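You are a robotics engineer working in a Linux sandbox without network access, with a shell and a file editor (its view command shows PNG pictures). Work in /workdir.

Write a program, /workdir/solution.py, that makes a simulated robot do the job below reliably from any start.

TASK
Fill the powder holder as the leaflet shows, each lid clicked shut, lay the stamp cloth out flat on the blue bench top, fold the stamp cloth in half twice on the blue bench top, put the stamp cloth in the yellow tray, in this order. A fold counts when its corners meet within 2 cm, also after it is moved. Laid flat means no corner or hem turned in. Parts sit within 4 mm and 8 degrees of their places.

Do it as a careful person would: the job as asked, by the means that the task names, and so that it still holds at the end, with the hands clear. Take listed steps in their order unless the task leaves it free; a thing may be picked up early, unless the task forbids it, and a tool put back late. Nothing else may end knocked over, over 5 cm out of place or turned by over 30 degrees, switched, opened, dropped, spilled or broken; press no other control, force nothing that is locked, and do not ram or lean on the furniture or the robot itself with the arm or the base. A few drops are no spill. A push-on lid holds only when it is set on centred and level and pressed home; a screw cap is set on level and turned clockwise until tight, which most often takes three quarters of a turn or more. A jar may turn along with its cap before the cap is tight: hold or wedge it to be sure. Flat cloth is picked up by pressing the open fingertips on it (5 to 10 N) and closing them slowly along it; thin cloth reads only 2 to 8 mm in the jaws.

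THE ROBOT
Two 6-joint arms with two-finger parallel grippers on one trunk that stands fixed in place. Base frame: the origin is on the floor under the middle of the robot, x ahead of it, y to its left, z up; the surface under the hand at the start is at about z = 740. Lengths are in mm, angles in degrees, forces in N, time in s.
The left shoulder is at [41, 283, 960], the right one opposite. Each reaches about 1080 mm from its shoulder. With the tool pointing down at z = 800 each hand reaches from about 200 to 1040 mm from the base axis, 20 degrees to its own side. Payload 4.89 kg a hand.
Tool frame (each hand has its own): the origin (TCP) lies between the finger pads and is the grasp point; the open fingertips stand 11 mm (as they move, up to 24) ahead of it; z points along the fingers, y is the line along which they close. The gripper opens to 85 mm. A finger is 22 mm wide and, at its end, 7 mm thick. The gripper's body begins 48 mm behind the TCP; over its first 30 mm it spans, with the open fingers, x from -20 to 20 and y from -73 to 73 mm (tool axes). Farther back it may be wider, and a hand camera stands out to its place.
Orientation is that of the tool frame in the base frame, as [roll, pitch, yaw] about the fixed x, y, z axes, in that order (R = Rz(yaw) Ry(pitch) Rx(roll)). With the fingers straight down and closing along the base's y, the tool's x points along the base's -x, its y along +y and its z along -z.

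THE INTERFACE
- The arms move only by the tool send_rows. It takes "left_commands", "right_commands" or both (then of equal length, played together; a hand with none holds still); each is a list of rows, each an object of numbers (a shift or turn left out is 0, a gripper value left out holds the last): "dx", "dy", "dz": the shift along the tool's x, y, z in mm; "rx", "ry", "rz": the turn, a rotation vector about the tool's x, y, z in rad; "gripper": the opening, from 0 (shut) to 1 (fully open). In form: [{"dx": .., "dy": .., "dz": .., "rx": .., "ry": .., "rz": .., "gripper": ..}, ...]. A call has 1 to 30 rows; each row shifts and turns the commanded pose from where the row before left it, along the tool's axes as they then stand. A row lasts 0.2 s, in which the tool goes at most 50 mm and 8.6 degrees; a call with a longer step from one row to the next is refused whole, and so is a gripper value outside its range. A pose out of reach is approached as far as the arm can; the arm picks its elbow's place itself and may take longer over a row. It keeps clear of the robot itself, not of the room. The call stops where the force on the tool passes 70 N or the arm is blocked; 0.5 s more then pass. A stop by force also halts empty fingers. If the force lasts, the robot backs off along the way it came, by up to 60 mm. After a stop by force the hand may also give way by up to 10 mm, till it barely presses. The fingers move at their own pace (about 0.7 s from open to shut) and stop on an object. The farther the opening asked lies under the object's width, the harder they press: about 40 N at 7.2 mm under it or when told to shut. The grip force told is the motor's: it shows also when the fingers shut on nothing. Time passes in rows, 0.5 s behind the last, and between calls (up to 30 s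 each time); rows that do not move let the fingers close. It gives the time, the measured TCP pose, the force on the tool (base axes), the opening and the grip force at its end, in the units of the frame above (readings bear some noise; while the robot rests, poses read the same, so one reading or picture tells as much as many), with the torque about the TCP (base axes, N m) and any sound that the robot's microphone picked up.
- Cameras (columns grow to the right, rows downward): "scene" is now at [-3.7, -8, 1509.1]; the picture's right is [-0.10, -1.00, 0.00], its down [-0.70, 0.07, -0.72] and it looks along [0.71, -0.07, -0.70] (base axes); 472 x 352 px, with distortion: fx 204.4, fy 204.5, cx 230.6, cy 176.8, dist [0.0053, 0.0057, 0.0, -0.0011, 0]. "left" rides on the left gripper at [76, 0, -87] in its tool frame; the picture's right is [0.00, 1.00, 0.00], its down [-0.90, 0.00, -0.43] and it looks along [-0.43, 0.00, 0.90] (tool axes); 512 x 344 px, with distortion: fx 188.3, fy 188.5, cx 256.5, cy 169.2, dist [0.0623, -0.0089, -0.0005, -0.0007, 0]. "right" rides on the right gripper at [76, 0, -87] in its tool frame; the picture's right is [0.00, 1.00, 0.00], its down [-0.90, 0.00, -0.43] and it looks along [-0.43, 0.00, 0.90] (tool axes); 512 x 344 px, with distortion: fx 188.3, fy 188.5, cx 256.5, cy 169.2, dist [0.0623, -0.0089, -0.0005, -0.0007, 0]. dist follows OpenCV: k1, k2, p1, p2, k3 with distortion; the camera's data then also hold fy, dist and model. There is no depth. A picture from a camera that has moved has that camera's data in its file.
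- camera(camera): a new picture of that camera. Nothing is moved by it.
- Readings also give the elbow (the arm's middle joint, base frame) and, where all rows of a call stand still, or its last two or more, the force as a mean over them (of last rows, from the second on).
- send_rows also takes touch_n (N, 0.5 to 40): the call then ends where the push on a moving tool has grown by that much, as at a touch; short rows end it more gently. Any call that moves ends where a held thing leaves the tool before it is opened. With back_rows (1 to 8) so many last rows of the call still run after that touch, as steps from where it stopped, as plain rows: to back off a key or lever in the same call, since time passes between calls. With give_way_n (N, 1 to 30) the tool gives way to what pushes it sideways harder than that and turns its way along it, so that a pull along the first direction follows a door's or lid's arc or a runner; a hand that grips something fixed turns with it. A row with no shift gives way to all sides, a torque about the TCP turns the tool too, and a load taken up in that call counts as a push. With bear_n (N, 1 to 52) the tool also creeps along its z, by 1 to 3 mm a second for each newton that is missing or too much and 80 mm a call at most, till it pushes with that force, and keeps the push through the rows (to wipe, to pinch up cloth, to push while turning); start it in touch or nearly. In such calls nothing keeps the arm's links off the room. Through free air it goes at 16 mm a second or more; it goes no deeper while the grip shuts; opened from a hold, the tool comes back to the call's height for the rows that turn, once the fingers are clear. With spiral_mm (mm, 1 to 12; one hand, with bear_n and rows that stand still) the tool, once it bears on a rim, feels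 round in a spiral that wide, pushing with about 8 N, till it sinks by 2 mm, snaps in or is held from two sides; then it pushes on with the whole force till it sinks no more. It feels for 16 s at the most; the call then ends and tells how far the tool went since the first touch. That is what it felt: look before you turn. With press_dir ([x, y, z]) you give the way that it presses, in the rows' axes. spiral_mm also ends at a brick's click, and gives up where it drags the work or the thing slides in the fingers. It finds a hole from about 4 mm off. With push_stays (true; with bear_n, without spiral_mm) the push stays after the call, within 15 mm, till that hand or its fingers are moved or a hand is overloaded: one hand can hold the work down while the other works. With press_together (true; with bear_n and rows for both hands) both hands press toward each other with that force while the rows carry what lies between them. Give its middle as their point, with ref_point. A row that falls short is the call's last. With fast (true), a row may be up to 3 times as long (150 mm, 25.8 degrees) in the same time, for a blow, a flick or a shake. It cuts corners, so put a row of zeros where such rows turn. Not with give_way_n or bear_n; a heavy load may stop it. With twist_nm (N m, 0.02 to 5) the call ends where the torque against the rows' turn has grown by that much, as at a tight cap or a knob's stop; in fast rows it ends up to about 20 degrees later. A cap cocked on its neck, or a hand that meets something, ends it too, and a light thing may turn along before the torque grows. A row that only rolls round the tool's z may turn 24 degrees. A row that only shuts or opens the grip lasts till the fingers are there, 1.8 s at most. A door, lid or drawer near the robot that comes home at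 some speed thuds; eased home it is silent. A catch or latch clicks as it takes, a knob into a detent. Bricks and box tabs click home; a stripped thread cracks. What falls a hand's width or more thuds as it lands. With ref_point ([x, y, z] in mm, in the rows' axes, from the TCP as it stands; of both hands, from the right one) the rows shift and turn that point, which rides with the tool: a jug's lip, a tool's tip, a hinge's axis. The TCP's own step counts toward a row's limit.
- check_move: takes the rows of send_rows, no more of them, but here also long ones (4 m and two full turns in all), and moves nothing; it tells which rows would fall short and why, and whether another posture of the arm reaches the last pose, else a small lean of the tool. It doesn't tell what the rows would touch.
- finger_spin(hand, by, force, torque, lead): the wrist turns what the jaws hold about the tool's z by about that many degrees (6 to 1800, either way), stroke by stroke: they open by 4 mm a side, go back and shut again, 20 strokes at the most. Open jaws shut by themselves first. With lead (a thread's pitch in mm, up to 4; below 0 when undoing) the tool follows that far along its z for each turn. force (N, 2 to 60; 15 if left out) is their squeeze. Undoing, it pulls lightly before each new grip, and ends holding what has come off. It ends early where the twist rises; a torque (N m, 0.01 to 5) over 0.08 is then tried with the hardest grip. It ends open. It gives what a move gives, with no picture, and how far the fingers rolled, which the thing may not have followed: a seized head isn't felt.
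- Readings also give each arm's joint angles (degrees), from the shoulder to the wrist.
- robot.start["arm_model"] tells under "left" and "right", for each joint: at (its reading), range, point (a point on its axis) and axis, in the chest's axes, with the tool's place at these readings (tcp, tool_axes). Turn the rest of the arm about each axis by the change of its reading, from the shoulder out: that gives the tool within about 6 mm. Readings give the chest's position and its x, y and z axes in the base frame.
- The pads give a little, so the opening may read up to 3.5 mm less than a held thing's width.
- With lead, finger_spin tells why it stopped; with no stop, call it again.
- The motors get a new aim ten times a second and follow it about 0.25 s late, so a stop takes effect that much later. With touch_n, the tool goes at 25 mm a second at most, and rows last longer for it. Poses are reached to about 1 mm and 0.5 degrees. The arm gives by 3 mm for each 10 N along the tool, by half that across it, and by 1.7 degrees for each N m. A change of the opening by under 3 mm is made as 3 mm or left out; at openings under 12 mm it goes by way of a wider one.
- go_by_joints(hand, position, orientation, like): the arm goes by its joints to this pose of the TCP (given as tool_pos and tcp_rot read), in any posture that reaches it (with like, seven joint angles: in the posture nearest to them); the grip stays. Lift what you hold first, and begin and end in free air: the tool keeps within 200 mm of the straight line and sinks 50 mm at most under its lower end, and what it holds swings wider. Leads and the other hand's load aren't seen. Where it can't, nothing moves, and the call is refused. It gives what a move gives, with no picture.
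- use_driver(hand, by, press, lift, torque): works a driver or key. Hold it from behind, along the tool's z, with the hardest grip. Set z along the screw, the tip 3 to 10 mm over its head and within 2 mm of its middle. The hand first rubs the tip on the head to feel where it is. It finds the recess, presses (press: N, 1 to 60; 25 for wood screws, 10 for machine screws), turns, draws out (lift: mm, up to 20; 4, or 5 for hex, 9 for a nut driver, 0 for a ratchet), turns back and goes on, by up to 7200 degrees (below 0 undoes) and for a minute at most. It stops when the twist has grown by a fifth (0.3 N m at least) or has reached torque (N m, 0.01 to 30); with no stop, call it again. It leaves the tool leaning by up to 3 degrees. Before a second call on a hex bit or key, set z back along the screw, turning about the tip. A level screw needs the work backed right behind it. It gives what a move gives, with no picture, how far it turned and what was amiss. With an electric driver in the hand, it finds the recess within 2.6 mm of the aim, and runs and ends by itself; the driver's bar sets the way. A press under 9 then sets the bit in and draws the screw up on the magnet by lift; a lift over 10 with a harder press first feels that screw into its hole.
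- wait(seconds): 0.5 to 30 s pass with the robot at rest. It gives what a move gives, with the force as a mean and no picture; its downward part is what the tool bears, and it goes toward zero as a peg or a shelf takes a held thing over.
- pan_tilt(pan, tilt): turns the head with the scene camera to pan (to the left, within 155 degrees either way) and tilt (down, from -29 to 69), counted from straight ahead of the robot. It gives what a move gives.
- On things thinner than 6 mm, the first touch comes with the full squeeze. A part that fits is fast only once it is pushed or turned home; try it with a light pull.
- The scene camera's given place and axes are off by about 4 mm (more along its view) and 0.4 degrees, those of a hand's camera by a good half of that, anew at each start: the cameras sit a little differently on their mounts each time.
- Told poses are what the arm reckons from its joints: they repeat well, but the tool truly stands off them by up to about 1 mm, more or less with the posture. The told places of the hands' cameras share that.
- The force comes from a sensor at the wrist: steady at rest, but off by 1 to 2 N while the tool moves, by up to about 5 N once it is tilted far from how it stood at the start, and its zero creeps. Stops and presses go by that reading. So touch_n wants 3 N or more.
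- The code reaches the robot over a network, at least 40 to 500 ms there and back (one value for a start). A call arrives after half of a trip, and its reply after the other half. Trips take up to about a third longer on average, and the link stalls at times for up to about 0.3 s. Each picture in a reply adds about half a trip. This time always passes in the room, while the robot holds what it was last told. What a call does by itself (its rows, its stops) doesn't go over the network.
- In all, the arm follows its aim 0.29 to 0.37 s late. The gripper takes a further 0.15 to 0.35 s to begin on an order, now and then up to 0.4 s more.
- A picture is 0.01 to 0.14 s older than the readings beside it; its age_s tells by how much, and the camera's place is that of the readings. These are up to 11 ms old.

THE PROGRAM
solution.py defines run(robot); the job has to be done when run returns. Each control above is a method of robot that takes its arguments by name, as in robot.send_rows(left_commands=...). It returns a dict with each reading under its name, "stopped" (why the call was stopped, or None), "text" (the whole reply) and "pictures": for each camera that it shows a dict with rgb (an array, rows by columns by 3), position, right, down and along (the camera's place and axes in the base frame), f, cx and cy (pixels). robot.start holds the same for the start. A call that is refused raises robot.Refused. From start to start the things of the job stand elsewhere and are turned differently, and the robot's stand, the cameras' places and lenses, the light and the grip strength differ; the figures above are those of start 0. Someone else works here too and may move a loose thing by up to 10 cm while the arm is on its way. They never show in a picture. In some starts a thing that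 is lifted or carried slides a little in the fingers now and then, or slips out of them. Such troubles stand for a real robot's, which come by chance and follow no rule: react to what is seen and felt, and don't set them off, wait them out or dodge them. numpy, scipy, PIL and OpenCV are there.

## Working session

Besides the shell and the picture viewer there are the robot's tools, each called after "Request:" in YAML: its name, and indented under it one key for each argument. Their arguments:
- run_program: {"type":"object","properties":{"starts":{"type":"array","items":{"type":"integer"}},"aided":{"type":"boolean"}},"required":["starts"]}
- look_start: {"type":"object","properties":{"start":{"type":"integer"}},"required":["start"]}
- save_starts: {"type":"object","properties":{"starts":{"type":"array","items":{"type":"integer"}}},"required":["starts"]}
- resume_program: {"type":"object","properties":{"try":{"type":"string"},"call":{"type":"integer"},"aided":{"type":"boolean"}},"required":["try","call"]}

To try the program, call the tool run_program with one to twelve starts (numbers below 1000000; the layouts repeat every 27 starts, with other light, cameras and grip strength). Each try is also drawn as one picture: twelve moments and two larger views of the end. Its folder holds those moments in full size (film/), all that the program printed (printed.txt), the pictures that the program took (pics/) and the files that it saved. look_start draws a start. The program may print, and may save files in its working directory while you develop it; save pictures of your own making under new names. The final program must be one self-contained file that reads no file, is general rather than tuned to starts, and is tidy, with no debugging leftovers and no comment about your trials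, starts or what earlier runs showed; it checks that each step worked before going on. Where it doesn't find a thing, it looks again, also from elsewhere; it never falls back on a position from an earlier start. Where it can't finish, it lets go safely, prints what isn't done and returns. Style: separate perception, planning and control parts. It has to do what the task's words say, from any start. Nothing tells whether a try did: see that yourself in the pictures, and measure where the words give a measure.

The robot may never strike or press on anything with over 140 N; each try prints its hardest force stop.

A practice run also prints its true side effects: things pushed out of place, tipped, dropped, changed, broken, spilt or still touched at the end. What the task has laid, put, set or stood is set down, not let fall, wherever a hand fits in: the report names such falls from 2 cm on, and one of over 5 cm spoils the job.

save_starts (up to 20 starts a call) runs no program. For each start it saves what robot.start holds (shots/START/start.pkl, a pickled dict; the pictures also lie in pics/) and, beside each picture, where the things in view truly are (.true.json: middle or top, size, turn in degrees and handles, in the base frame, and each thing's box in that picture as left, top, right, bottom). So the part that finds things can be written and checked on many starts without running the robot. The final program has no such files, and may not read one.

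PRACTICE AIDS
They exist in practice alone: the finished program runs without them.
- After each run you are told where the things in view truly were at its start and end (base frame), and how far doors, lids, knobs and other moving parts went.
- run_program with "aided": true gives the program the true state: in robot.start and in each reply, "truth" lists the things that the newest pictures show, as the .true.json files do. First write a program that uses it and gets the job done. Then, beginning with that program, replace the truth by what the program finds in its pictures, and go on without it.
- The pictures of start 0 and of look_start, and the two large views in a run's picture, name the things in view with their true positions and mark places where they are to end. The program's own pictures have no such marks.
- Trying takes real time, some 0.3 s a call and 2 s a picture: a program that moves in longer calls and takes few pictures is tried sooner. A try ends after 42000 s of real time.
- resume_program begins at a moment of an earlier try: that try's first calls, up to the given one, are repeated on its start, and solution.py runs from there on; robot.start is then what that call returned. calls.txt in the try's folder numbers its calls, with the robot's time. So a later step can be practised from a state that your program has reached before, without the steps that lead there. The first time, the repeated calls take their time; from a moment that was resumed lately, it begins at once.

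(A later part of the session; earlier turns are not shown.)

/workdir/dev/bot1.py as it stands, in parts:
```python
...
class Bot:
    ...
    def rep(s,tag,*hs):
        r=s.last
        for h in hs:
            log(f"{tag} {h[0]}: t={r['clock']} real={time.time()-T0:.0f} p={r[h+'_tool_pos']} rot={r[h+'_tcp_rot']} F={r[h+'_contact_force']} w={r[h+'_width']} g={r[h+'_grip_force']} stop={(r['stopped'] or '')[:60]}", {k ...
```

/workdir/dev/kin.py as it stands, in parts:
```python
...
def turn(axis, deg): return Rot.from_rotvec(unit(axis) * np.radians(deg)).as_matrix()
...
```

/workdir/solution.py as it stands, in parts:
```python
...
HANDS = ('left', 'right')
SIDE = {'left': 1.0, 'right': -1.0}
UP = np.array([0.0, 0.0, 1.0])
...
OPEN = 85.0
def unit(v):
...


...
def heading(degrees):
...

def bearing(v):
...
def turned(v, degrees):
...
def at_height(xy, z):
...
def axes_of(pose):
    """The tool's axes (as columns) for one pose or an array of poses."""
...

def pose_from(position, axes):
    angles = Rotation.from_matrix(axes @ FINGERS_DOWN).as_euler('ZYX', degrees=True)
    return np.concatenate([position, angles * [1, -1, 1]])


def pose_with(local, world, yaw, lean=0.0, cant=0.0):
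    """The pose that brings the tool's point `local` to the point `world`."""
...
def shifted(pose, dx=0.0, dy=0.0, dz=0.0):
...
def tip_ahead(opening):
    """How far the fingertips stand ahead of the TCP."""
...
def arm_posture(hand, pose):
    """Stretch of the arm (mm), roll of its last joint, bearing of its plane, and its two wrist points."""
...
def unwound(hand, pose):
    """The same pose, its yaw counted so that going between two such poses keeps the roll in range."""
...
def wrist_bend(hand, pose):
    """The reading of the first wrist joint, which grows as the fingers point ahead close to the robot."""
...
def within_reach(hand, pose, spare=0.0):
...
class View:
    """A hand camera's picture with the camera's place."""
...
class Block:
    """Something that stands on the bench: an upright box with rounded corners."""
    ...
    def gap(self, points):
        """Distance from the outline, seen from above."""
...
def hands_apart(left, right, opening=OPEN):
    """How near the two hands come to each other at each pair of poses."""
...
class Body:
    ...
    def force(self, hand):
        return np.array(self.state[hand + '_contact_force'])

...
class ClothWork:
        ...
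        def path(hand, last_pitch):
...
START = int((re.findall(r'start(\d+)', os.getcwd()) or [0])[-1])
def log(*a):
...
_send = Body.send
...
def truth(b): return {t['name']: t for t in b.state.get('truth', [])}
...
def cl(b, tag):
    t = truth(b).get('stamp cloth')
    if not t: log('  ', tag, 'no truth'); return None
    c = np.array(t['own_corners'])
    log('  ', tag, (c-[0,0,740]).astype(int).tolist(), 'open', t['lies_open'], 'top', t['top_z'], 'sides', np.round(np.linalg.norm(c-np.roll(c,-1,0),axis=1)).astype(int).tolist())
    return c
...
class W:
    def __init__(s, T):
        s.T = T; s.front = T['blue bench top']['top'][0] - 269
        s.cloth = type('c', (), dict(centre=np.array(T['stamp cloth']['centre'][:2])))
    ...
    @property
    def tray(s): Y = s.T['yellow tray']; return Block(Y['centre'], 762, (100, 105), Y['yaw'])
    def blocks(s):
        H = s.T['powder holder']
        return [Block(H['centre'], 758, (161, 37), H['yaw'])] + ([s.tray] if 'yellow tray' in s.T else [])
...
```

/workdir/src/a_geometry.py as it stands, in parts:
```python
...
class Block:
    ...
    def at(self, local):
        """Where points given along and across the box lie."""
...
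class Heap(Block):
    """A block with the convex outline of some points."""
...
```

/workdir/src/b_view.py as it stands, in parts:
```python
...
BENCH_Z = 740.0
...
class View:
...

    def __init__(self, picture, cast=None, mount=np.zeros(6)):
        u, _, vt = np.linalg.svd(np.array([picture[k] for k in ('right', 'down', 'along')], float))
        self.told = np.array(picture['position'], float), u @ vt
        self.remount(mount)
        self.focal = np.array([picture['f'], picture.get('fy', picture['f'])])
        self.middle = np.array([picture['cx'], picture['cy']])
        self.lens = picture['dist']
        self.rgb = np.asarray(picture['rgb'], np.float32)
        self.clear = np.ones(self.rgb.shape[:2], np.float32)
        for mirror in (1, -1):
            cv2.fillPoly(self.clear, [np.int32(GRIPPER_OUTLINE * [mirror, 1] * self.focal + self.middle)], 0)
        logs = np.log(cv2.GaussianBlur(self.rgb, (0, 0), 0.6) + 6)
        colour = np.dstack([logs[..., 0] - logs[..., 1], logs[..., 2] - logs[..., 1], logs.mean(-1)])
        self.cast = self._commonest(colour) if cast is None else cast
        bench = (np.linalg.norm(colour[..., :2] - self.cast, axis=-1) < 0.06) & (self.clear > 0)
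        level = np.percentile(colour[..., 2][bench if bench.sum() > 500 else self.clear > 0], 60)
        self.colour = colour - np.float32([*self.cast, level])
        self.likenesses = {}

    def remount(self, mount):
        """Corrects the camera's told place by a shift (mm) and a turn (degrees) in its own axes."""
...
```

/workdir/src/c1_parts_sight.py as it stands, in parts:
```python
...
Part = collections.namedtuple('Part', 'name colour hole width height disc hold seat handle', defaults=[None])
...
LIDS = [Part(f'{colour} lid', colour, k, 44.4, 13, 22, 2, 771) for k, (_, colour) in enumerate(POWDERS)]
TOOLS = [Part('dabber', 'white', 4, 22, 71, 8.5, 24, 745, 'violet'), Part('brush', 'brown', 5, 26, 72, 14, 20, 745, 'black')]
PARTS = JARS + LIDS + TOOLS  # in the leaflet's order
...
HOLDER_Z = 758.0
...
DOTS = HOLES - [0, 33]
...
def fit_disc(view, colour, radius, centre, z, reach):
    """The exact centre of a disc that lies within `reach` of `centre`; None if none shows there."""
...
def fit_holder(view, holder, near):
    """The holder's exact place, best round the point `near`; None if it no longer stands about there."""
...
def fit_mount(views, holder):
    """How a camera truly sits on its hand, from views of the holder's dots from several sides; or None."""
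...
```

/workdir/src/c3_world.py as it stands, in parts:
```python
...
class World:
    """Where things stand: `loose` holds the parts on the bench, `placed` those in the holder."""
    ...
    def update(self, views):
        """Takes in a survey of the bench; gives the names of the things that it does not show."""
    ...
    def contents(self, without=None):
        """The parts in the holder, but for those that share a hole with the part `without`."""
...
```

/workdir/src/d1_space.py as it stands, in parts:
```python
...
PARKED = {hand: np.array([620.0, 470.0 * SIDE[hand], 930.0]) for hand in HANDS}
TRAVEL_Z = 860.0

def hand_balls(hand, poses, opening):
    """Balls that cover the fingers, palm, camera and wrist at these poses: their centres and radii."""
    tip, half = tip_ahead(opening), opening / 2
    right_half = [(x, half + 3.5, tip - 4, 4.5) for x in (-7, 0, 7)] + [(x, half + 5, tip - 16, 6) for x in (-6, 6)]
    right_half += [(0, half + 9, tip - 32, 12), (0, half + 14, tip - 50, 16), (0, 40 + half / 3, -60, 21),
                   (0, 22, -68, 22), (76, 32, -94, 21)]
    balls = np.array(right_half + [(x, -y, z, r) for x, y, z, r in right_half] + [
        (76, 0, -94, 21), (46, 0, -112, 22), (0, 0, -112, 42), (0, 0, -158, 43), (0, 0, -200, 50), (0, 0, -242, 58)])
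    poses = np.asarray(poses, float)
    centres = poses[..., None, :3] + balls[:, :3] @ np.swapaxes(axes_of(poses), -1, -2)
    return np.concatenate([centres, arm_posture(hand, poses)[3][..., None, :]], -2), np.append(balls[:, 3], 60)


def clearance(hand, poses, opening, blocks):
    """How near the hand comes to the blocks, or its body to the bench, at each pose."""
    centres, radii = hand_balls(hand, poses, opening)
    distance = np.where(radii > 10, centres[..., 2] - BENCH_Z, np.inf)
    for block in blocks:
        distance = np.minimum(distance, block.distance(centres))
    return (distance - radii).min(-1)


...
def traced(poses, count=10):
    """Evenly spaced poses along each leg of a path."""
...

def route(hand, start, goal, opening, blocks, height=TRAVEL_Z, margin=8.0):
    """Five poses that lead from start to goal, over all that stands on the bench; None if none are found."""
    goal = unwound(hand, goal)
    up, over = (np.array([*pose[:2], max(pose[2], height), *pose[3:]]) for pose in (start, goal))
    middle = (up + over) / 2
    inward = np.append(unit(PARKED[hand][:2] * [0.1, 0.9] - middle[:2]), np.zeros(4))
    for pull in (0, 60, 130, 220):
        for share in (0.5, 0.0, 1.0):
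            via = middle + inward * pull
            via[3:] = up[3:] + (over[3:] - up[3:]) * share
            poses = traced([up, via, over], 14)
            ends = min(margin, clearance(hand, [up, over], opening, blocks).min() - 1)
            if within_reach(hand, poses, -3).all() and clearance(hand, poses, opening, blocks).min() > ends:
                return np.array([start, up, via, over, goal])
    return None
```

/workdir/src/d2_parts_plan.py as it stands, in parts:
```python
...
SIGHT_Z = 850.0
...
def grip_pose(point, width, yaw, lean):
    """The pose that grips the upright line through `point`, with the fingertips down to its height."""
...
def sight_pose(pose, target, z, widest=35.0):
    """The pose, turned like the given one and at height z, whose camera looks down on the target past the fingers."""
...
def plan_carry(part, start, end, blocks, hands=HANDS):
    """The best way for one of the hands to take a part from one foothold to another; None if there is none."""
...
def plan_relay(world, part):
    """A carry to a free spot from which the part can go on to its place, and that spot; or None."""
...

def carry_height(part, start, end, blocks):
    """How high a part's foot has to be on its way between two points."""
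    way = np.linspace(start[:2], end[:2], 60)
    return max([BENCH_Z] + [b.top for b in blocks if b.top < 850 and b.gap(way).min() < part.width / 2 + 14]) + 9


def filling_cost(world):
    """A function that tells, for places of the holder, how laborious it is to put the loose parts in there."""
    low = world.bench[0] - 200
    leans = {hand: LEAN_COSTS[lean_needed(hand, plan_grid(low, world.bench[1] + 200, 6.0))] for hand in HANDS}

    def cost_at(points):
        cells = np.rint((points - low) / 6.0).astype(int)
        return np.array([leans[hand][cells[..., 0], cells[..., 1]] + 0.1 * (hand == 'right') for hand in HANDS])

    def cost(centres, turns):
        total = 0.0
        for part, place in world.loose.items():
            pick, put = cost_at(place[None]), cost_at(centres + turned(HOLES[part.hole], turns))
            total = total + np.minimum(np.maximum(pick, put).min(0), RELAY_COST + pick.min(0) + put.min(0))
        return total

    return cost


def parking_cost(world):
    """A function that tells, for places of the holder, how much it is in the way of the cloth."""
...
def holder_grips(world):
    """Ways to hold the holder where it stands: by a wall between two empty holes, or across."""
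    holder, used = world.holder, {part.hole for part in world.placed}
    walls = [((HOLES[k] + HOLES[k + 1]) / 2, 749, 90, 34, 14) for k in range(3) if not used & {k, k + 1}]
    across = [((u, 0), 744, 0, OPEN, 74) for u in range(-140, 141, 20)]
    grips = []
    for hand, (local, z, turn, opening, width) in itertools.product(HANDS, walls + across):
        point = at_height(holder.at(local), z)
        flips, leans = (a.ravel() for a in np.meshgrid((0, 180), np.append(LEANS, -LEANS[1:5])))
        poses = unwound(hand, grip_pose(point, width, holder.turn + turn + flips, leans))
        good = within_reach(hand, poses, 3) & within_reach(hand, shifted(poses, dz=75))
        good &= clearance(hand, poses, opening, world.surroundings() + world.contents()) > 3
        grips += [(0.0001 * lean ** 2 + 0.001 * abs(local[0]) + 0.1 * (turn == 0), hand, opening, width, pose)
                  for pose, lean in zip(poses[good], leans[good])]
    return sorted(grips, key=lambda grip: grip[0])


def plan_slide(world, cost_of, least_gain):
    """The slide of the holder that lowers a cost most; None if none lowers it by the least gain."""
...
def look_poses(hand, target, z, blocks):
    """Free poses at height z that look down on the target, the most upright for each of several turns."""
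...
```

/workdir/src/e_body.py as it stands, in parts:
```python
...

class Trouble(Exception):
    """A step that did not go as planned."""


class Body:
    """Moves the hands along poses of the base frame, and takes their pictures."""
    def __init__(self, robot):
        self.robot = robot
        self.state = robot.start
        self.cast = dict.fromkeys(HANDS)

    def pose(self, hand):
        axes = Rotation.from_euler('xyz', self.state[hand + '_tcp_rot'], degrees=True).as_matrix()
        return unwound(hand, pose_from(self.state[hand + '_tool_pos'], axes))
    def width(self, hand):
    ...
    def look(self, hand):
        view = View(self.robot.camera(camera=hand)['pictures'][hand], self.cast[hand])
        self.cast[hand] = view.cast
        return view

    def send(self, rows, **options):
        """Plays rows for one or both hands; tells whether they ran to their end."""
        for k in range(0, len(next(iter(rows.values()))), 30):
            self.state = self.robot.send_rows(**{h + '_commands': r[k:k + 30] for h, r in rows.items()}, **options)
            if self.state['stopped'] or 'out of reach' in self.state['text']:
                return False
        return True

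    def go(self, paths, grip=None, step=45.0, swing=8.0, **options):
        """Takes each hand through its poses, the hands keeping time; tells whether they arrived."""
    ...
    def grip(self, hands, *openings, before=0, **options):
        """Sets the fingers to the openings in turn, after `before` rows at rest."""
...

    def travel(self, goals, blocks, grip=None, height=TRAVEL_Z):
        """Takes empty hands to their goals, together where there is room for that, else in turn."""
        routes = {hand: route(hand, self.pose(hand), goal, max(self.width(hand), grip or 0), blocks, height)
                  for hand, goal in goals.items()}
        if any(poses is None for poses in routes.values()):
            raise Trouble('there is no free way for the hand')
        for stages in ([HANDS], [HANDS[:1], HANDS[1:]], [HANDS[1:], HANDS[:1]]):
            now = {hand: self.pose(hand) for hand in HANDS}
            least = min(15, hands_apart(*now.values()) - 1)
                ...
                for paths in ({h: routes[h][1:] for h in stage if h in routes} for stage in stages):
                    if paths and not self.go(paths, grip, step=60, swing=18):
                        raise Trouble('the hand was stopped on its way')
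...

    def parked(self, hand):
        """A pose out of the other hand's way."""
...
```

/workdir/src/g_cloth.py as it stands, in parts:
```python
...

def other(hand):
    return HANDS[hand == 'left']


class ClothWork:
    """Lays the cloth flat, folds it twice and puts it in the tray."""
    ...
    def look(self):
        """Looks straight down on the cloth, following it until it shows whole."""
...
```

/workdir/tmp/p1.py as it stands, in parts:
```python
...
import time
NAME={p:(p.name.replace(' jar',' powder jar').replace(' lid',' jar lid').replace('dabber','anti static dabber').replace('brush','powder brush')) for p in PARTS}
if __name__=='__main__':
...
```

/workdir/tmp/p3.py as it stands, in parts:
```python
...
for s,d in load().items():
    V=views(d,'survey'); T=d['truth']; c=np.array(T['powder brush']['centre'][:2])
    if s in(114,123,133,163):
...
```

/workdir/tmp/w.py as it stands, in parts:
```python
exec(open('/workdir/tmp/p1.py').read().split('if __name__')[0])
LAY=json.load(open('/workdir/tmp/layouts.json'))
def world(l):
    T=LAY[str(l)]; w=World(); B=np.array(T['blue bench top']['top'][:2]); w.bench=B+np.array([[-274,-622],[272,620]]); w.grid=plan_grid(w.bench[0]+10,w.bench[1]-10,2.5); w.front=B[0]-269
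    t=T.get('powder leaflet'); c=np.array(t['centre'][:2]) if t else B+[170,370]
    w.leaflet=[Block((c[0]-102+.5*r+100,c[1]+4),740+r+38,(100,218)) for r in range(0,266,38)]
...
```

```bash
cd /workdir; python3 - <<'E'
s=open('src/d1_space.py').read()
s=s.replace('''def hand_balls(hand, poses, opening):
    """Balls that cover the fingers, palm, camera and wrist at these poses: their centres and radii."""''','''def hand_balls(hand, poses, opening, load=()):
    """Balls that cover the fingers, palm, camera, wrist and load at these poses: their centres and radii."""''')
s=s.replace("(0, 0, -200, 50), (0, 0, -242, 58)])","(0, 0, -200, 50), (0, 0, -242, 58),\n        *load])")
s=s.replace("def clearance(hand, poses, opening, blocks):","def clearance(hand, poses, opening, blocks, load=()):").replace("centres, radii = hand_balls(hand, poses, opening)\n    distance = np.where","centres, radii = hand_balls(hand, poses, opening, load)\n    distance = np.where")
s=s[:s.index('def route')]+'''def route(hand, start, goal, opening, blocks, height, load=()):
    """Five poses that lead from start to goal, as low as the height and the blocks allow; None if none are found."""
    goal = unwound(hand, goal)
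    wanted = min(8.0, clearance(hand, goal, opening, blocks, load) - 1)
    for z in height + np.arange(0, 130, 14):
        up, over = (np.array([*pose[:2], max(pose[2], z), *pose[3:]]) for pose in (start, goal))
        middle = (up + over) / 2
        inward = np.append(unit(PARKED[hand][:2] * [0.1, 0.9] - middle[:2]), np.zeros(4))
        for pull, share in itertools.product((0, 60, 130, 220), (0.5, 0.0, 1.0)):
            via = middle + inward * pull
            via[3:] = up[3:] + (over[3:] - up[3:]) * share
            poses = traced([up, via, over], 24)
            if within_reach(hand, poses, -3).all() and clearance(hand, poses, opening, blocks, load).min() > wanted:
                return np.array([start, up, via, over, goal])
    return None
'''
open('src/d1_space.py','w').write(s)

s=open('src/d2_parts_plan.py').read()
a=s.index('def carry_height'); b=s.index('def filling_cost')
s=s[:a]+'''def load_balls(part, pose, foot):
    """Balls round the foot of a held part, in the tool's frame."""
    ring = foot + at_height(heading(np.arange(0, 360, 45)) * part.width / 2, 0.0)
    return [(*point, 5.0) for point in (ring - pose[:3]) @ axes_of(pose)]


'''+s[b:]
s=s.replace("749, 90, 34, 14)","749, 90, 44, 14)")
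open('src/d2_parts_plan.py','w').write(s)
s=open('src/c1_parts_sight.py').read()
s=s.replace("Part('brush', 'brown', 5, 26,","Part('brush', 'brown', 5, 30,")
open('src/c1_parts_sight.py','w').write(s)

s=open('src/e_body.py').read()
s=s.replace('''        self.cast = dict.fromkeys(HANDS)
''','''        self.cast = dict.fromkeys(HANDS)
        self.mount = {}
        self.heard = ''
''')
s=s.replace("self.cast[hand])\n        self.cast[hand] = view.cast","self.cast[hand], self.mount.get(hand))\n        self.cast[hand] = view.cast")
s=s.replace("            if self.state['stopped'] or","            self.heard += str(self.state.get('heard') or '')\n            if self.state['stopped'] or")
s=s.replace('''    def travel(self, goals, blocks, grip=None, height=TRAVEL_Z):
        """Takes empty hands to their goals, together where there is room for that, else in turn."""
        routes = {hand: route(hand, self.pose(hand), goal, max(self.width(hand), grip or 0), blocks, height)
''','''    def bear_down(self, hand, force, **options):
        """Presses straight down with that force, from a touch."""
        down = axes_of(self.pose(hand)).T @ -UP
        return self.send({hand: [{'dz': 0.0}] * 8}, bear_n=force, press_dir=down.tolist(), **options)

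    def travel(self, goals, blocks, grip=None, height=TRAVEL_Z, load=()):
        """Takes the hands to their goals, together where there is room for that, else in turn."""
        routes = {hand: route(hand, self.pose(hand), goal, max(self.width(hand), grip or 0), blocks, height, load)
''')
s=s.replace("not self.go(paths, grip, step=60, swing=18):","not self.go(paths, grip, *((36, 8) if load else (60, 18))):")
s+='''
    def go_alone(self, hand, goal, blocks, grip=None, height=TRAVEL_Z):
        """Takes one hand to its goal and the other out of its way."""
        self.travel({hand: goal, other(hand): self.parked(other(hand))}, blocks, grip, height)
'''
s=s.replace("class Trouble(","def other(hand):\n    return HANDS[hand == 'left']\n\n\nclass Trouble(")
open('src/e_body.py','w').write(s)
s=open('src/b_view.py').read()
s=s.replace("cast=None, mount=np.zeros(6)):","cast=None, mount=None):").replace("self.remount(mount)\n","self.remount(np.zeros(6) if mount is None else mount)\n")
open('src/b_view.py','w').write(s)
s=open('src/g_cloth.py').read()
s=s.replace("def other(hand):\n    return HANDS[hand == 'left']\n\n\n","")
open('src/g_cloth.py','w').write(s)
E
cat > src/f_holder.py <<'E'


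# ======================================================================================
# Control: looking round, and filling the holder.
# ======================================================================================

SURVEYS = (  # poses of the left hand, which the right hand mirrors
    ((700, 400, 1030, 0, 0), (690, 140, 1030, 0, 0), (800, 140, 1030, 0, 15)),
    ((820, 330, 1000, 0, 15), (760, 160, 960, 0, 10), (720, 270, 980, 0, 0), (740, 520, 1000, 0, 5)))


def survey(body, world, needed=None):
    """Looks over the bench, and again from elsewhere if that does not show all that is needed."""
    for stations in SURVEYS:
        views = []
        for x, y, z, yaw, lean in stations:
            body.travel({hand: [x, y * SIDE[hand], z, yaw, lean, 0] for hand in HANDS}, world.blocks(), OPEN)
            views += [body.look(hand) for hand in HANDS]
        missing = [name for name in world.update(views) if needed is None or name in needed]
        if not missing:
            break
    return missing


class HolderWork:
    """Puts the parts into the holder, and the holder out of the cloth's way."""

    def __init__(self, body, world):
        self.body, self.world = body, world

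    def calibrate(self, hand):
        """Finds how the hand's camera sits, once the hand can look at the holder from all round."""
        body, world = self.body, self.world
        if hand in body.mount:
            return
        dots = at_height(world.holder.at(DOTS[1:5]), HOLDER_Z)
        target = dots[arm_posture(hand, pose_with(np.zeros(3), dots, 0))[0].argmin()]
        low, high = (look_poses(hand, target, z, world.blocks()) for z in (SIGHT_Z, SIGHT_Z + 75))
        if not len(high) or not len(low) or np.ptp(low[:, 3]) < 140:
            return
        yaws = np.linspace(max(low[0, 3], low[-1, 3] - 270), low[-1, 3], 4)
        views = []
        for poses, yaw in list(zip((low, high, high, low), yaws))[::1 if body.pose(hand)[3] < yaws.mean() else -1]:
            body.go_alone(hand, poses[np.abs(poses[:, 3] - yaw).argmin()], world.blocks(), OPEN)
            views.append(body.look(hand))
        mount = fit_mount(views, world.holder)
        if mount is None:
            raise Trouble('the holder is not where it was')
        body.mount[hand] = mount

    def sight_holder(self, hand, near):
        """Finds the holder's exact place in a new picture, and gives that picture."""
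        view = self.body.look(hand)
        holder = fit_holder(view, self.world.holder, near[:2])
        if holder is None:
            raise Trouble('the holder is not where it was')
        self.world.holder = holder
        return view

    def look_at_holder(self, hand, near):
        body, world = self.body, self.world
        dots = world.holder.at(DOTS[1:5])
        target = at_height(dots[np.linalg.norm(dots - near[:2], axis=1).argmin()], HOLDER_Z)
        poses = look_poses(hand, target, SIGHT_Z + 20, world.blocks())
        if not len(poses):
            raise Trouble('the holder is out of sight')
        body.go_alone(hand, poses[np.linalg.norm((poses - near)[:, 3:], axis=1).argmin()], world.blocks(), OPEN)
        return self.sight_holder(hand, near)

    def close_on(self, hand, pose, opening, width, depth):
        """Lowers the open fingers by `depth` round a thing of that width, and grips it."""
        body = self.body
        body.travel({hand: shifted(pose, dz=depth + 25)}, self.world.blocks(), opening, pose[2] + depth + 25)
        body.go({hand: shifted(pose, dz=depth + 4)})
        if not body.go({hand: pose}, touch_n=5) and body.pose(hand)[2] > pose[2] + 2:
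            raise Trouble('something is in the way of the fingers')
        body.grip([hand], 0)
        if not width - 8 < body.width(hand) < width + 8:
            raise Trouble('the fingers missed')

    def release(self, hand, opening, rise):
        self.body.grip([hand], opening)
        self.body.go({hand: [shifted(self.body.pose(hand), dz=z) for z in (8, 24, rise)]})

    def slide(self, cost_of, least_gain):
        """Slides the holder to where the cost is lower, as long as that is worth it."""
        body, world = self.body, self.world
        for _ in range(4):
            slide = plan_slide(world, cost_of, least_gain)
            if slide is None:
                return
            hand, before = slide.hand, world.holder
            self.calibrate(hand)
            self.look_at_holder(hand, slide.poses[0])
            first = slide.poses[0].copy()
            first[:2] = world.holder.at(turned(first[:2] - before.centre, -before.turn))
            first[3] += world.holder.turn - before.turn
            self.close_on(hand, first, slide.opening, slide.width, 14)
            arrived = body.go({hand: slide.poses[1:]}, step=14, swing=4)
            world.holder = slide.goal
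            self.release(hand, slide.opening, 60)
            if not arrived:
                raise Trouble('the holder does not slide')
            self.look_at_holder(hand, body.pose(hand))

    def pick(self, part, carry, end):
        """Sights a part, picks it up for a carry to `end`, and gives that carry as it then is."""
        body, world, hand = self.body, self.world, carry.hand
        self.calibrate(hand)
        top = at_height(world.loose[part], BENCH_Z + part.height)
        body.go_alone(hand, sight_pose(carry.pick, top, SIGHT_Z), world.blocks(), OPEN, SIGHT_Z)
        view = body.look(hand)
        for near, place in world.loose.items():
            if np.linalg.norm(place - top[:2]) < 120:
                found = fit_disc(view, near.colour, near.disc, place, BENCH_Z + near.height, 16)
                if found is None and near == part:
                    raise Trouble(f'the {part.name} is not where it was')
                world.loose[near] = place if found is None else found
        carry = plan_carry(part, at_height(world.loose[part], BENCH_Z), end, world.blocks(part), [hand])
        if carry is None:
            raise Trouble(f'there is no room round the {part.name}')
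        self.close_on(hand, carry.pick, part.width + 13, part.width, part.height - part.hold)
        return carry

    def bring(self, part, carry, goal):
        """Carries the held part to a pose, no higher than it has to."""
        hand = carry.hand
        load = load_balls(part, carry.pick, at_height(self.world.loose[part], BENCH_Z))
        blocks = self.world.blocks(part) + self.world.contents()
        self.body.go({hand: [shifted(self.body.pose(hand), dz=z) for z in (4, 10)]})
        self.body.travel({hand: goal}, blocks, None, carry.pick[2] + 14, load)

    def set_down(self, part, carry, pose):
        self.bring(part, carry, shifted(pose, dz=14))
        self.body.go({carry.hand: shifted(pose, dz=-3)}, touch_n=4)
        self.release(carry.hand, part.width + 12, part.height + 15)

    def insert(self, part, carry):
        """Takes the held part to its hole, or a lid to its jar, and feels it home; gives the pose there."""
        body, world, hand = self.body, self.world, carry.hand
        dot = at_height(world.holder.at(DOTS[part.hole]), HOLDER_Z)
        over = max([HOLDER_Z] + [block.top for block in world.contents()]) + 14 - part.seat
        self.bring(part, carry, sight_pose(carry.place, dot, max(carry.place[2] + over, SIGHT_Z - 20), 15))
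        self.sight_holder(hand, dot)
        pose = grip_pose(world.seat(part) + UP * part.hold, part.width, *carry.place[3:5])
        entry = 8 if part in LIDS else HOLDER_Z - part.seat
        if not body.go({hand: [np.maximum(pose, [-np.inf, -np.inf, body.pose(hand)[2], *[-np.inf] * 3]),
                               shifted(pose, dz=entry + 14), shifted(pose, dz=entry + 5)]}, step=20):
            raise Trouble(f'the {part.name} was stopped on its way')
        body.heard = ''
        body.go({hand: shifted(pose, dz=-3)}, touch_n=4)
        if part in LIDS or body.pose(hand)[2] > pose[2] + 4:
            body.bear_down(hand, 22 if part in LIDS else 10, spiral_mm=5)
        if body.pose(hand)[2] > pose[2] + 4 and 'snap' not in body.heard:
            raise Trouble(f'the {part.name} does not go in')
        return pose

    def press_shut(self, lid, carry):
        """Presses on a seated lid with the shut fingers until it clicks."""
        body, hand = self.body, carry.hand
        top = self.world.seat(lid) + UP * lid.height
        pose = pose_with([11.0 * np.sign(carry.place[4]), 0, tip_ahead(0)], top, *carry.place[3:5])
        body.travel({hand: shifted(pose, dz=30)}, self.world.blocks(), 0, SIGHT_Z)
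        body.go({hand: shifted(pose, dz=-4)}, touch_n=5)
        for force in (32, 42, 52):
            if 'snap' not in body.heard:
                body.bear_down(hand, force)
        body.go({hand: shifted(pose, dz=30)})

    def is_in_place(self, part, view):
        seat = self.world.seat(part)
        found = fit_disc(view, part.colour, part.disc, seat[:2], seat[2] + part.height, 8)
        return found is not None and np.linalg.norm(found - seat[:2]) < 4

    def put_in(self, part, carry):
        body, world, hand = self.body, self.world, carry.hand
        carry = self.pick(part, carry, world.seat(part))
        try:
            pose = self.insert(part, carry)
        except Trouble:
            if body.width(hand) > part.width - 8:
                self.set_down(part, carry, carry.pick)
            raise
        self.release(hand, part.width + 6, part.height + 15)
        del world.loose[part]
        world.placed.append(part)
        self.look_at_holder(hand, pose)
        if not self.is_in_place(part, self.sight_holder(hand, pose)):
            world.placed.remove(part)
            raise Trouble(f'the {part.name} is not in its place')
        if part in LIDS and 'snap' not in body.heard:
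            self.press_shut(part, carry)

    def advance(self, part):
        """Puts a part in its place, or else where the hand that reaches its place can take it."""
        world = self.world
        carry = plan_carry(part, at_height(world.loose[part], BENCH_Z), world.seat(part), world.blocks(part))
        relay = plan_relay(world, part) if carry is None or carry.cost > 2.3 else None
        if relay:
            carry, spot = relay
            carry = self.pick(part, carry, spot)
            self.set_down(part, carry, carry.place)
            world.loose[part] = spot[:2]
        elif carry:
            self.put_in(part, carry)
        else:
            self.slide(filling_cost(world), 0.1)
            raise Trouble(f'the {part.name} is out of reach')
E
cat > src/h_main.py <<'E'


# ======================================================================================
# The job.
# ======================================================================================

def clear_hands(body):
    """Lets go of whatever the hands hold where it is, and lifts them off the bench."""
    for hand in HANDS:
        pose = body.pose(hand)
        if pose[2] < SIGHT_Z - 5:
            body.grip([hand], min(body.width(hand) + 10, OPEN) if body.width(hand) > 8 else 30)
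            body.go({hand: [shifted(pose, dz=15), shifted(pose, dz=SIGHT_Z + 10 - pose[2])]})


def persist(body, world, step, done, needed, tries=6):
    """Repeats a step until it is done, with a new look at the bench after each trouble."""
    while not done():
        try:
            step()
        except Trouble as trouble:
            print(f'Trying again: {trouble}.')
            clear_hands(body)
            tries -= 1
            missing = survey(body, world, needed)
            if missing or not tries:
                raise Trouble(f'the {missing[0]} is not to be found' if missing else trouble)


def fill_holder(body, world):
    work = HolderWork(body, world)
    once = []
    persist(body, world, lambda: once.append(work.slide(filling_cost(world), 0.7)), lambda: once, ['holder'])
    for part in PARTS:
        persist(body, world, lambda: work.advance(part), lambda: part in world.placed, ['holder', part.name])
    once = []
    persist(body, world, lambda: once.append(work.slide(parking_cost(world), 0.25)), lambda: once, ['holder'])


def run(robot):
    body, world = Body(robot), World()
    missing = survey(body, world)
    fill_holder(body, world)
E
cat > dev/build.sh <<'E'
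cd /workdir; cat src/*.py dev/devlib.py "$@" dev/devtail.py > solution.py
E
cat dev/mock0.py; sed -n 1,12p runs/015_start300/printed.txt 2>/dev/null; ls runs/015_start300
```

```text
"""kinematic dry run with a canned picture: python3 dev/mock0.py START"""
import sys, os, pickle, copy, numpy as np
from scipy.spatial.transform import Rotation as Ro
st=int(sys.argv[1]); os.makedirs(f'/tmp/mock/start{st}',exist_ok=True); os.chdir(f'/tmp/mock/start{st}'); open('log.txt','w')
G={}; exec(open('/workdir/solution.py').read(),G)
D=pickle.load(open('/workdir/runs/008_start111/data.pkl','rb'))
class R:
    def wait(s,seconds): return s.s
    Refused=RuntimeError
    def __init__(s):
        s.start=dict(D['start']); s.start['truth']=list(D['truth'].values()); s.s=dict(s.start); s.n=0
    def send_rows(s,left_commands=None,right_commands=None,**o):
        s.s=dict(s.s); s.s['stopped']=None; s.s['text']=''; s.n+=1; k=3 if o.get('fast') else 1
        if left_commands and right_commands: assert len(left_commands)==len(right_commands)
        for h,rows in (('left',left_commands),('right',right_commands)):
            if not rows: continue
            assert len(rows)<=30
            p=np.array(s.s[h+'_tool_pos']); M=Ro.from_euler('xyz',s.s[h+'_tcp_rot'],degrees=True)
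            for r in rows:
                d=np.array([r.get(x,0) for x in('dx','dy','dz')]); w=np.array([r.get(x,0) for x in('rx','ry','rz')])
                assert np.linalg.norm(d)<=50*k and np.degrees(np.linalg.norm(w))<=8.6*k,(d,w)
                p=p+M.apply(d); M=M*Ro.from_rotvec(w)
                if 'gripper' in r: s.s[h+'_width']=max(2,85*r['gripper'])
                q=G['pose_from'](p,M.as_matrix())
                if not G['within_reach'](h,q): print('call',s.n,h,'out of reach',q.round(),np.round(G['arm_posture'](h,q)[:2]))
            s.s[h+'_tool_pos']=p.tolist(); s.s[h+'_tcp_rot']=M.as_euler('xyz',degrees=True).tolist()
        s.s['clock']+=.2*len(left_commands or right_commands)+.7
        return s.s
    def camera(s,camera):
        if s.n>10: [t for t in s.start['truth'] if 'corners' in t][0]['own_corners']=[[610,46,741],[850,43,741],[860,-245,741],[620,-248,741]]
        x=[x for x in D['shots'] if x['tag']=='cloth'][0]
        return dict(pictures={camera:x['pic']},truth=s.start['truth'],text='',stopped=None,clock=s.s['clock'])
r=R(); G['run'](r); print('calls',r.n,'clock',r.s['clock']); print(open('log.txt').read()[-int(sys.argv[2]) if len(sys.argv)>2 else -300:])
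calls.txt
film
film.png
log.txt
pics
printed.txt
solution.py
top_00.pkl
top_00.png
top_01.pkl
top_01.png
top_02.pkl
top_02.png
top_03.pkl
top_03.png
top_04.pkl
top_04.png
```

```bash
cd /workdir; cat > dev/sim.py <<'E'
"""toy simulator for dry runs: python3 dev/sim.py START [tail]"""
import sys, os, json, pickle, numpy as np, cv2, time
from scipy.spatial.transform import Rotation as Ro
st=int(sys.argv[1]); os.makedirs(f'/tmp/mock/start{st}',exist_ok=True); os.chdir(f'/tmp/mock/start{st}'); open('log.txt','w')
G={}; exec(compile(open('/workdir/solution.py').read(),'/workdir/solution.py','exec'),G); globals().update({k:v for k,v in G.items() if not k.startswith('__')})
T=json.load(open('/workdir/tmp/layouts.json'))[str(st%27)]; rng=np.random.default_rng(st)
NAME={p:(p.name.replace(' jar',' powder jar').replace(' lid',' jar lid').replace('dabber','anti static dabber').replace('brush','powder brush')) for p in PARTS}
B=np.array(T['blue bench top']['top'][:2]); F=B[0]-269
def rgb(r,b,l): return 120*np.exp(np.array([r,0,b])-(r+b)/3+l)*[.8,1,1.1]
C=dict(blue=rgb(0,0,0),white=rgb(.14,-.12,.38),gold=rgb(.3,-.51,0),teal=rgb(-.6,-.11,-.4),red=rgb(1.1,-.14,-.5),violet=rgb(.42,.4,-.27),black=rgb(.14,-.1,-1),brown=rgb(.38,-.32,-.45),wood=rgb(.48,-.53,-.3),yellow=rgb(.36,-1,-.1),purple=rgb(.3,.23,-.25))
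K=np.array([[188.3,0,256.5],[0,188.3,169.2],[0,0,1]]); DIST=[.0623,-.0089,-.0005,-.0007,0]
uv=np.stack(np.meshgrid(np.arange(512.),np.arange(344.)),-1).reshape(-1,1,2); RAY=np.c_[cv2.undistortPoints(uv,K,np.array(DIST))[:,0],np.ones(len(uv))].astype(np.float32)
class R:
    Refused=RuntimeError
    def __init__(s):
        s.s=dict(clock=0.,stopped=None,text=''); s.n=0; s.pics=0; s.held={}; s.mount={h:rng.normal(size=6)*[1.7,1.7,3.5,.15,.15,.15] for h in HANDS}
        for h,p in (('left',[588.8,209.5,1007.6]),('right',[614.8,-329.2,1059.6])): s.s.update({h+'_tool_pos':p,h+'_tcp_rot':[180,0,180],h+'_width':85.,h+'_contact_force':[0,0,0],h+'_grip_force':0})
        s.start=s.s; t=T['powder holder']; s.H=Block(t['centre'],758,HOLDER_HALF,t['yaw']); s.P={p:at_height(T[NAME[p]]['centre'],740.) for p in PARTS}
        t=T.get('yellow tray',dict(centre=B+[-60,-380],yaw=0)); s.Y=Block(t['centre'],762,(100,105),t['yaw']); t=T.get('powder leaflet'); s.L=np.array(t['centre'][:2]) if t else B+[170,370]
        t=T['stamp cloth']; q=np.array(t['corners'])[:,:2]; s.Q=cv2.convexHull(np.float32(np.vstack([q,np.array(t['centre'][:2])+heading(np.arange(0,360,60))*[85,80]])))[:,0]; s.warned=set()
    def warn(s,*a):
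        if (s.n,a[0]) not in s.warned: s.warned.add((s.n,a[0])); print('call',s.n,*a)
    def wait(s,seconds): return s.s
    def frame(s,h): return np.array(s.s[h+'_tool_pos']),Ro.from_euler('xyz',s.s[h+'_tcp_rot'],degrees=True).as_matrix()
    def support(s,p,f):
        d=np.linalg.norm(f[:2]-s.H.at(HOLES[p.hole]))
        return (p.seat+2*(p in LIDS) if d<1 else 778.5 if p in LIDS else 758) if s.H.gap(f)<0 else 740,d
    def put(s,h,p,M):
        s.s[h+'_tool_pos']=p.tolist(); s.s[h+'_tcp_rot']=Ro.from_matrix(M).as_euler('xyz',degrees=True).tolist()
        if h in s.held:
            o,l,u=s.held[h]
            if o=='H':
                old=s.H; s.H=Block(p+M@l,758,HOLDER_HALF,float(bearing(M@u)))
                for q,f in s.P.items():
                    if f[2]>742: f[:2]=s.H.at(turned(f[:2]-old.centre,-old.turn))
            else: s.P[o]=p+M@l
    def grip(s,h,w,p,M):
        if h in s.held:
            if w>s.s[h+'_width']:
                o=s.held.pop(h)[0]
                if o!='H':
                    z=s.support(o,s.P[o])[0]
                    if s.P[o][2]-z>3: s.warn('dropped',o.name,s.P[o][2]-z)
                    s.P[o][2]=min(z,s.P[o][2]+1)
                s.s[h+'_width']=w
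            return
        tip=p+M[:,2]*21
        if w<1 and s.s[h+'_width']>20:
            for o,f in s.P.items():
                if np.linalg.norm(tip[:2]-f[:2])<14 and tip[2]<f[2]+o.height:
                    l=(f-p)@M; l[1]=0; s.held[h]=(o,l,0); s.s[h+'_width']=o.width-.5; return
            if s.H.gap(tip)<0 and tip[2]<760:
                s.held[h]=('H',(at_height(s.H.centre,0)-p)@M,at_height(heading(s.H.turn),0)@M); s.s[h+'_width']=74 if s.s[h+'_width']>80 else 14; return
            if Heap(s.Q,0).gap(tip)<12 and tip[2]<756: s.s[h+'_width']=1.2*s.layers; return
        s.s[h+'_width']=w
    layers=1
    def send_rows(s,left_commands=None,right_commands=None,**o):
        s.s=dict(s.s,stopped=None,text='',heard=None); s.n+=1; k=3 if o.get('fast') else 1
        if left_commands and right_commands: assert len(left_commands)==len(right_commands)
        for h,rows in (('left',left_commands),('right',right_commands)):
            if not rows: continue
            assert len(rows)<=30; p,M=s.frame(h)
            for r in rows:
                d=np.array([r.get(x,0) for x in('dx','dy','dz')]); w=np.array([r.get(x,0) for x in('rx','ry','rz')])
                assert np.linalg.norm(d)<=50*k and np.degrees(np.linalg.norm(w))<=8.6*k,(d,w)
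                r0=arm_posture(h,pose_from(p,M))[1]; p=p+M@d; M=M@Ro.from_rotvec(w).as_matrix(); s.put(h,p,M)
                if 'touch_n' in o: s.s['clock']+=max(0,np.linalg.norm(d)/25-.2)
                if 'gripper' in r: assert 0<=r['gripper']<=1; s.grip(h,85*r['gripper'],p,M)
                q=pose_from(p,M); a=arm_posture(h,q); held=s.held.get(h,[None])[0]
                if a[0]>814 or abs(a[1])>174 or abs(a[1]-r0)>100 or wrist_bend(h,q)>272: s.warn(h+' out of reach',q.round(),np.round(a[:2]))
                bl=[Block(f,f[2]+x.height,radius=x.width/2) for x,f in s.P.items() if x!=held and np.linalg.norm(f[:2]-(p+M[:,2]*21)[:2])>14]+[s.Y]*(s.Y.gap(p)>0)
                if clearance(h,q,s.s[h+'_width'],bl)<-1.5: s.warn(h+' hits',q.round(),clearance(h,q,s.s[h+'_width'],bl).round(1))
                if hands_apart(*[pose_from(*s.frame(x)) for x in HANDS],30)<0 and not(left_commands and right_commands): s.warn('hands touch')
                if held not in(None,'H'):
                    z,miss=s.support(held,s.P[held]); f=s.P[held]
                    if any(b.gap(f)<held.width/2 and f[2]<b.top for b in bl): s.warn('load hits',f.round())
                    if 'spiral_mm' in o and miss<4:
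                        p=p+at_height(s.H.at(HOLES[held.hole]),held.seat)-f; s.put(h,p,M); s.s['heard']='snap' if held in LIDS and rng.random()<.7 else None; s.s['stopped']='sank'; break
                    if f[2]<z-1.5: p=p+UP*(z-1.5-f[2]); s.put(h,p,M); s.s['stopped']='touch'; break
                elif o.get('bear_n',0)>30: s.s['heard']='snap'
        s.s['clock']+=.2*len(left_commands or right_commands)+.75
        return s.s
    def camera(s,camera):
        p,M=s.frame(camera); s.pics+=1; pic=dict(position=p+M@[76,0,-87],right=M@[0,1,0],down=M@unit([-.9,0,-.43]),along=M@unit([-.43,0,.9]),f=188.3,cx=256.5,cy=169.2,dist=DIST)
        m=s.mount[camera]; A=np.array([pic[k] for k in('right','down','along')]); o=pic['position']+m[:3]@A; A=Ro.from_rotvec(m[3:],degrees=True).as_matrix()@A
        d=RAY@np.float32(A); d=d[:,:2]/np.minimum(d[:,2:],-1e-3); im=np.tile(np.float32(C['wood']*.9),(len(d),1)); at=lambda z:np.float32(o[:2])+d*np.float32(z-o[2])
        def paint(gap,c,z,i=slice(None)): a=np.clip(.5-gap/((o[2]-z)/170),0,1)[:,None]; im[i]=im[i]*(1-a)+a*c
        q=at(740); paint(Block(B,0,(274.5,622)).gap(q),C['blue'],740); paint(Block(s.L+[54,0],0,(150,210)).gap(q),C['white']*.85,740)
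        paint(s.Y.gap(at(760)),C['yellow'],760); paint(Heap(s.Q,0).gap(at(742)),C['purple'],742); q=at(758); paint(s.H.gap(q),C['wood'],758)
        discs=[(758,c,6.5,C[n]) for c,n in zip(s.H.at(DOTS),DOT_COLOURS)]
        for x,f in s.P.items(): discs+=[(f[2]+z,f[:2],x.disc if z==x.height else x.width/2-2*(x in JARS),C[x.colour] if z==x.height else C[x.handle] if x.handle and z<56 else C[x.colour]*.75) for z in [*range(0,x.height-3,8),x.height]]
        for z,c,r,col in sorted(discs,key=lambda t:t[0]):
            e=(c-o[:2])/(z-o[2]); i=np.nonzero((abs(d[:,0]-e[0])<(r+4)/(o[2]-z))&(abs(d[:,1]-e[1])<(r+4)/(o[2]-z)))[0]; paint(np.linalg.norm(o[:2]+d[i]*(z-o[2])-c,axis=1)-r,col,z,i)
        pic['rgb']=np.uint8(np.clip(im+rng.normal(size=im.shape)*2,0,255)).reshape(344,512,3); s.s['clock']+=.3
        return dict(pictures={camera:pic},text='',stopped=None,clock=s.s['clock'])
r=R()
if os.path.exists('/workdir/dev/simcloth.py'): exec(open('/workdir/dev/simcloth.py').read())
t0=time.time(); G['run'](r); print(st,'calls',r.n,'pics',r.pics,'clock',round(r.s['clock']),'cpu',round(time.time()-t0),'placed',sum(r.support(p,f)[1]<1.1 for p,f in r.P.items()))
print(open('log.txt').read()[-int(sys.argv[2]) if len(sys.argv)>2 else -60:])
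E
cat > dev/trace.py <<'E'
# ---- development tracing
TRUE = {}; NOW = {}; N = [0]; PICS = []
NAME = {p: (p.name.replace(' jar', ' powder jar').replace(' lid', ' jar lid').replace('dabber', 'anti static dabber').replace('brush', 'powder brush')) for p in PARTS}
def blook(self, hand):
    p = self.robot.camera(camera=hand); self.state = dict(self.state, truth=p.get('truth', [])); TRUE.update(truth(self))
    v = self.view = View(p['pictures'][hand], self.cast[hand], self.mount.get(hand)); self.cast[hand] = v.cast; self.pic = p['pictures'][hand]
    PICS.append(dict(pic=self.pic, hand=hand, mount=self.mount.get(hand), cast=v.cast, truth=truth(self), clock=self.state['clock'])); pickle.dump(PICS[-1], open(f'pic_{len(PICS):03d}.pkl', 'wb'))
    return v
Body.look = blook
def hook(cls, name, after, before=None):
    f = getattr(cls, name)
    def g(self, *a, **k):
        if before: before(self, *a, **k)
        r = f(self, *a, **k); after(self, r, *a, **k); return r
    setattr(cls, name, g)
def send(self, rows, **o):
    ok = _send(self, rows, **o); s = self.state
    if not ok and ('touch_n' not in o or 'touch' not in str(s['stopped'])) and 'spiral_mm' not in o: log('   !', round(s['clock'], 1), str(s['stopped'])[:110], [l[:110] for l in s['text'].split('\n') if 'reach' in l])
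    if NOW.get('pose') is not None and ('touch_n' in o or 'bear_n' in o):
        h = next(iter(rows)); NOW['text'] += ' %s%s' % ('T' if 'touch_n' in o else 'B%d' % o['bear_n'], (self.pose(h) - NOW['pose'])[:3].round(1).tolist()) + ('*' if s.get('heard') else '')
        if 'spiral_mm' in o and 'it sank and bears' not in str(s['stopped']): NOW['text'] += ' <' + str(s['stopped'])[28:120] + '>'
    return ok
Body.send = send
_T = Trouble.__init__
def T_(self, *a): _T(self, *a); log('   TROUBLE', a, NOW.get('text', ''), 'pic', len(PICS)); NOW.update(pose=None, text='')
Trouble.__init__ = T_
def err(name, xy): return (np.array(xy) - TRUE[name]['centre'][:2]).round(1).tolist() if name in TRUE else '?'
hook(World, 'update', lambda s, r, v: log('survey', r, 'pic', len(PICS), 'front', s.front, 'worst', max([0] + [int(np.linalg.norm(err(NAME[p], q))) for p, q in s.loose.items() if NAME[p] in TRUE])))
hook(HolderWork, 'calibrate', lambda s, r, h: (h in s.body.mount and not NOW.get(h)) and (NOW.update({h: 1}), log('mount', h, s.body.mount[h].round(2).tolist())))
hook(HolderWork, 'slide', lambda s, r, c, g: log('holder', s.world.holder.centre.round(), round(s.world.holder.turn), err('powder holder', s.world.holder.centre), 'cost %.1f' % c(s.world.holder.centre[None], np.array([s.world.holder.turn]))[0], 't', round(s.body.state['clock'])))
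def picked(s, r, part, carry, end): NOW['text'] = f"{part.name} {r.hand[0]}{-r.pick[4]:.0f} err{err(NAME[part], s.world.loose[part])} w{s.body.width(r.hand)}"
hook(HolderWork, 'pick', picked)
def sighted(s, r, hand, near):
    if NOW.get('part'): NOW['pose'] = grip_pose(s.world.seat(NOW['part']) + UP * NOW['part'].hold, NOW['part'].width, *NOW['carry'].place[3:5]); NOW['part'] = None
hook(HolderWork, 'sight_holder', sighted)
hook(HolderWork, 'insert', lambda *a: NOW.update(pose=None), lambda s, part, carry: NOW.update(part=part, carry=carry))
hook(HolderWork, 'press_shut', lambda s, r, p, c: NOW.update(text=NOW['text'] + ' pressed ' + s.body.heard))
def checked(s, r, part, view):
    seat = s.world.seat(part); f = fit_disc(view, part.colour, part.disc, seat[:2], seat[2] + part.height, 8); NOW['text'] += ' seen %s' % (None if f is None else (f - seat[:2]).round(1).tolist())
hook(HolderWork, 'is_in_place', checked)
hook(HolderWork, 'advance', lambda s, r, p: (log(round(s.body.state['clock']), NOW['text']), NOW.update(text='')))
E
python3 - <<'E'
s=open('/workdir/src/f_holder.py').read()
s=s.replace('''        self.look_at_holder(hand, pose)
        if not self.is_in_place(part, self.sight_holder(hand, pose)):''','''        body.go({hand: sight_pose(pose, world.seat(part) + UP * part.height, max(SIGHT_Z + 20, body.pose(hand)[2]))})
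        if not self.is_in_place(part, self.sight_holder(hand, pose)):''')
open('/workdir/src/f_holder.py','w').write(s)
E
bash dev/build.sh dev/trace.py; python3 dev/sim.py 0 4000
```

```text
0 calls 1 pics 0 clock 0 cpu 0 placed 0
Traceback (most recent call last):
  File "/workdir/solution.py", line 1600, in run
    try: _run(robot)
         ~~~~^^^^^^^
  File "/workdir/solution.py", line 1524, in run
    missing = survey(body, world)
  File "/workdir/solution.py", line 1056, in survey
    body.travel({hand: [x, y * SIDE[hand], z, yaw, lean, 0] for hand in HANDS}, world.blocks(), OPEN)
    ~~~~~~~~~~~^^^^^^^^^^^^^^^^^^^^^^^^^^^^^^^^^^^^^^^^^^^^^^^^^^^^^^^^^^^^^^^^^^^^^^^^^^^^^^^^^^^^^^
  File "/workdir/solution.py", line 1028, in travel
    if paths and not self.go(paths, grip, *((36, 8) if load else (60, 18))):
                     ~~~~~~~^^^^^^^^^^^^^^^^^^^^^^^^^^^^^^^^^^^^^^^^^^^^^^^
  File "/workdir/solution.py", line 1000, in go
    return self.send(rows, **options)
           ~~~~~~~~~^^^^^^^^^^^^^^^^^
  File "/workdir/solution.py", line 1572, in send
    ok = _send(self, rows, **o); s = self.state
  File "/workdir/solution.py", line 975, in send
    self.state = self.robot.send_rows(**{h + '_commands': r[k:k + 30] for h, r in rows.items()}, **options)
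                 ~~~~~~~~~~~~~~~~~~~~^^^^^^^^^^^^^^^^^^^^^^^^^^^^^^^^^^^^^^^^^^^^^^^^^^^^^^^^^^^^^^^^^^^^^^
  File "/workdir/dev/sim.py", line 71, in send_rows
    bl=[Block(f,f[2]+x.height,radius=x.width/2) for x,f in s.P.items() if x!=held and np.linalg.norm(f[:2]-(p+M[:,2]*21)[:2])>14]+[s.Y]*(s.Y.gap(p)>0)
                                                                                                                                  ~~~~~^^~~~~~~~~~~~~~
TypeError: can't multiply sequence by non-int of type 'numpy.bool'

END real 0.0
```

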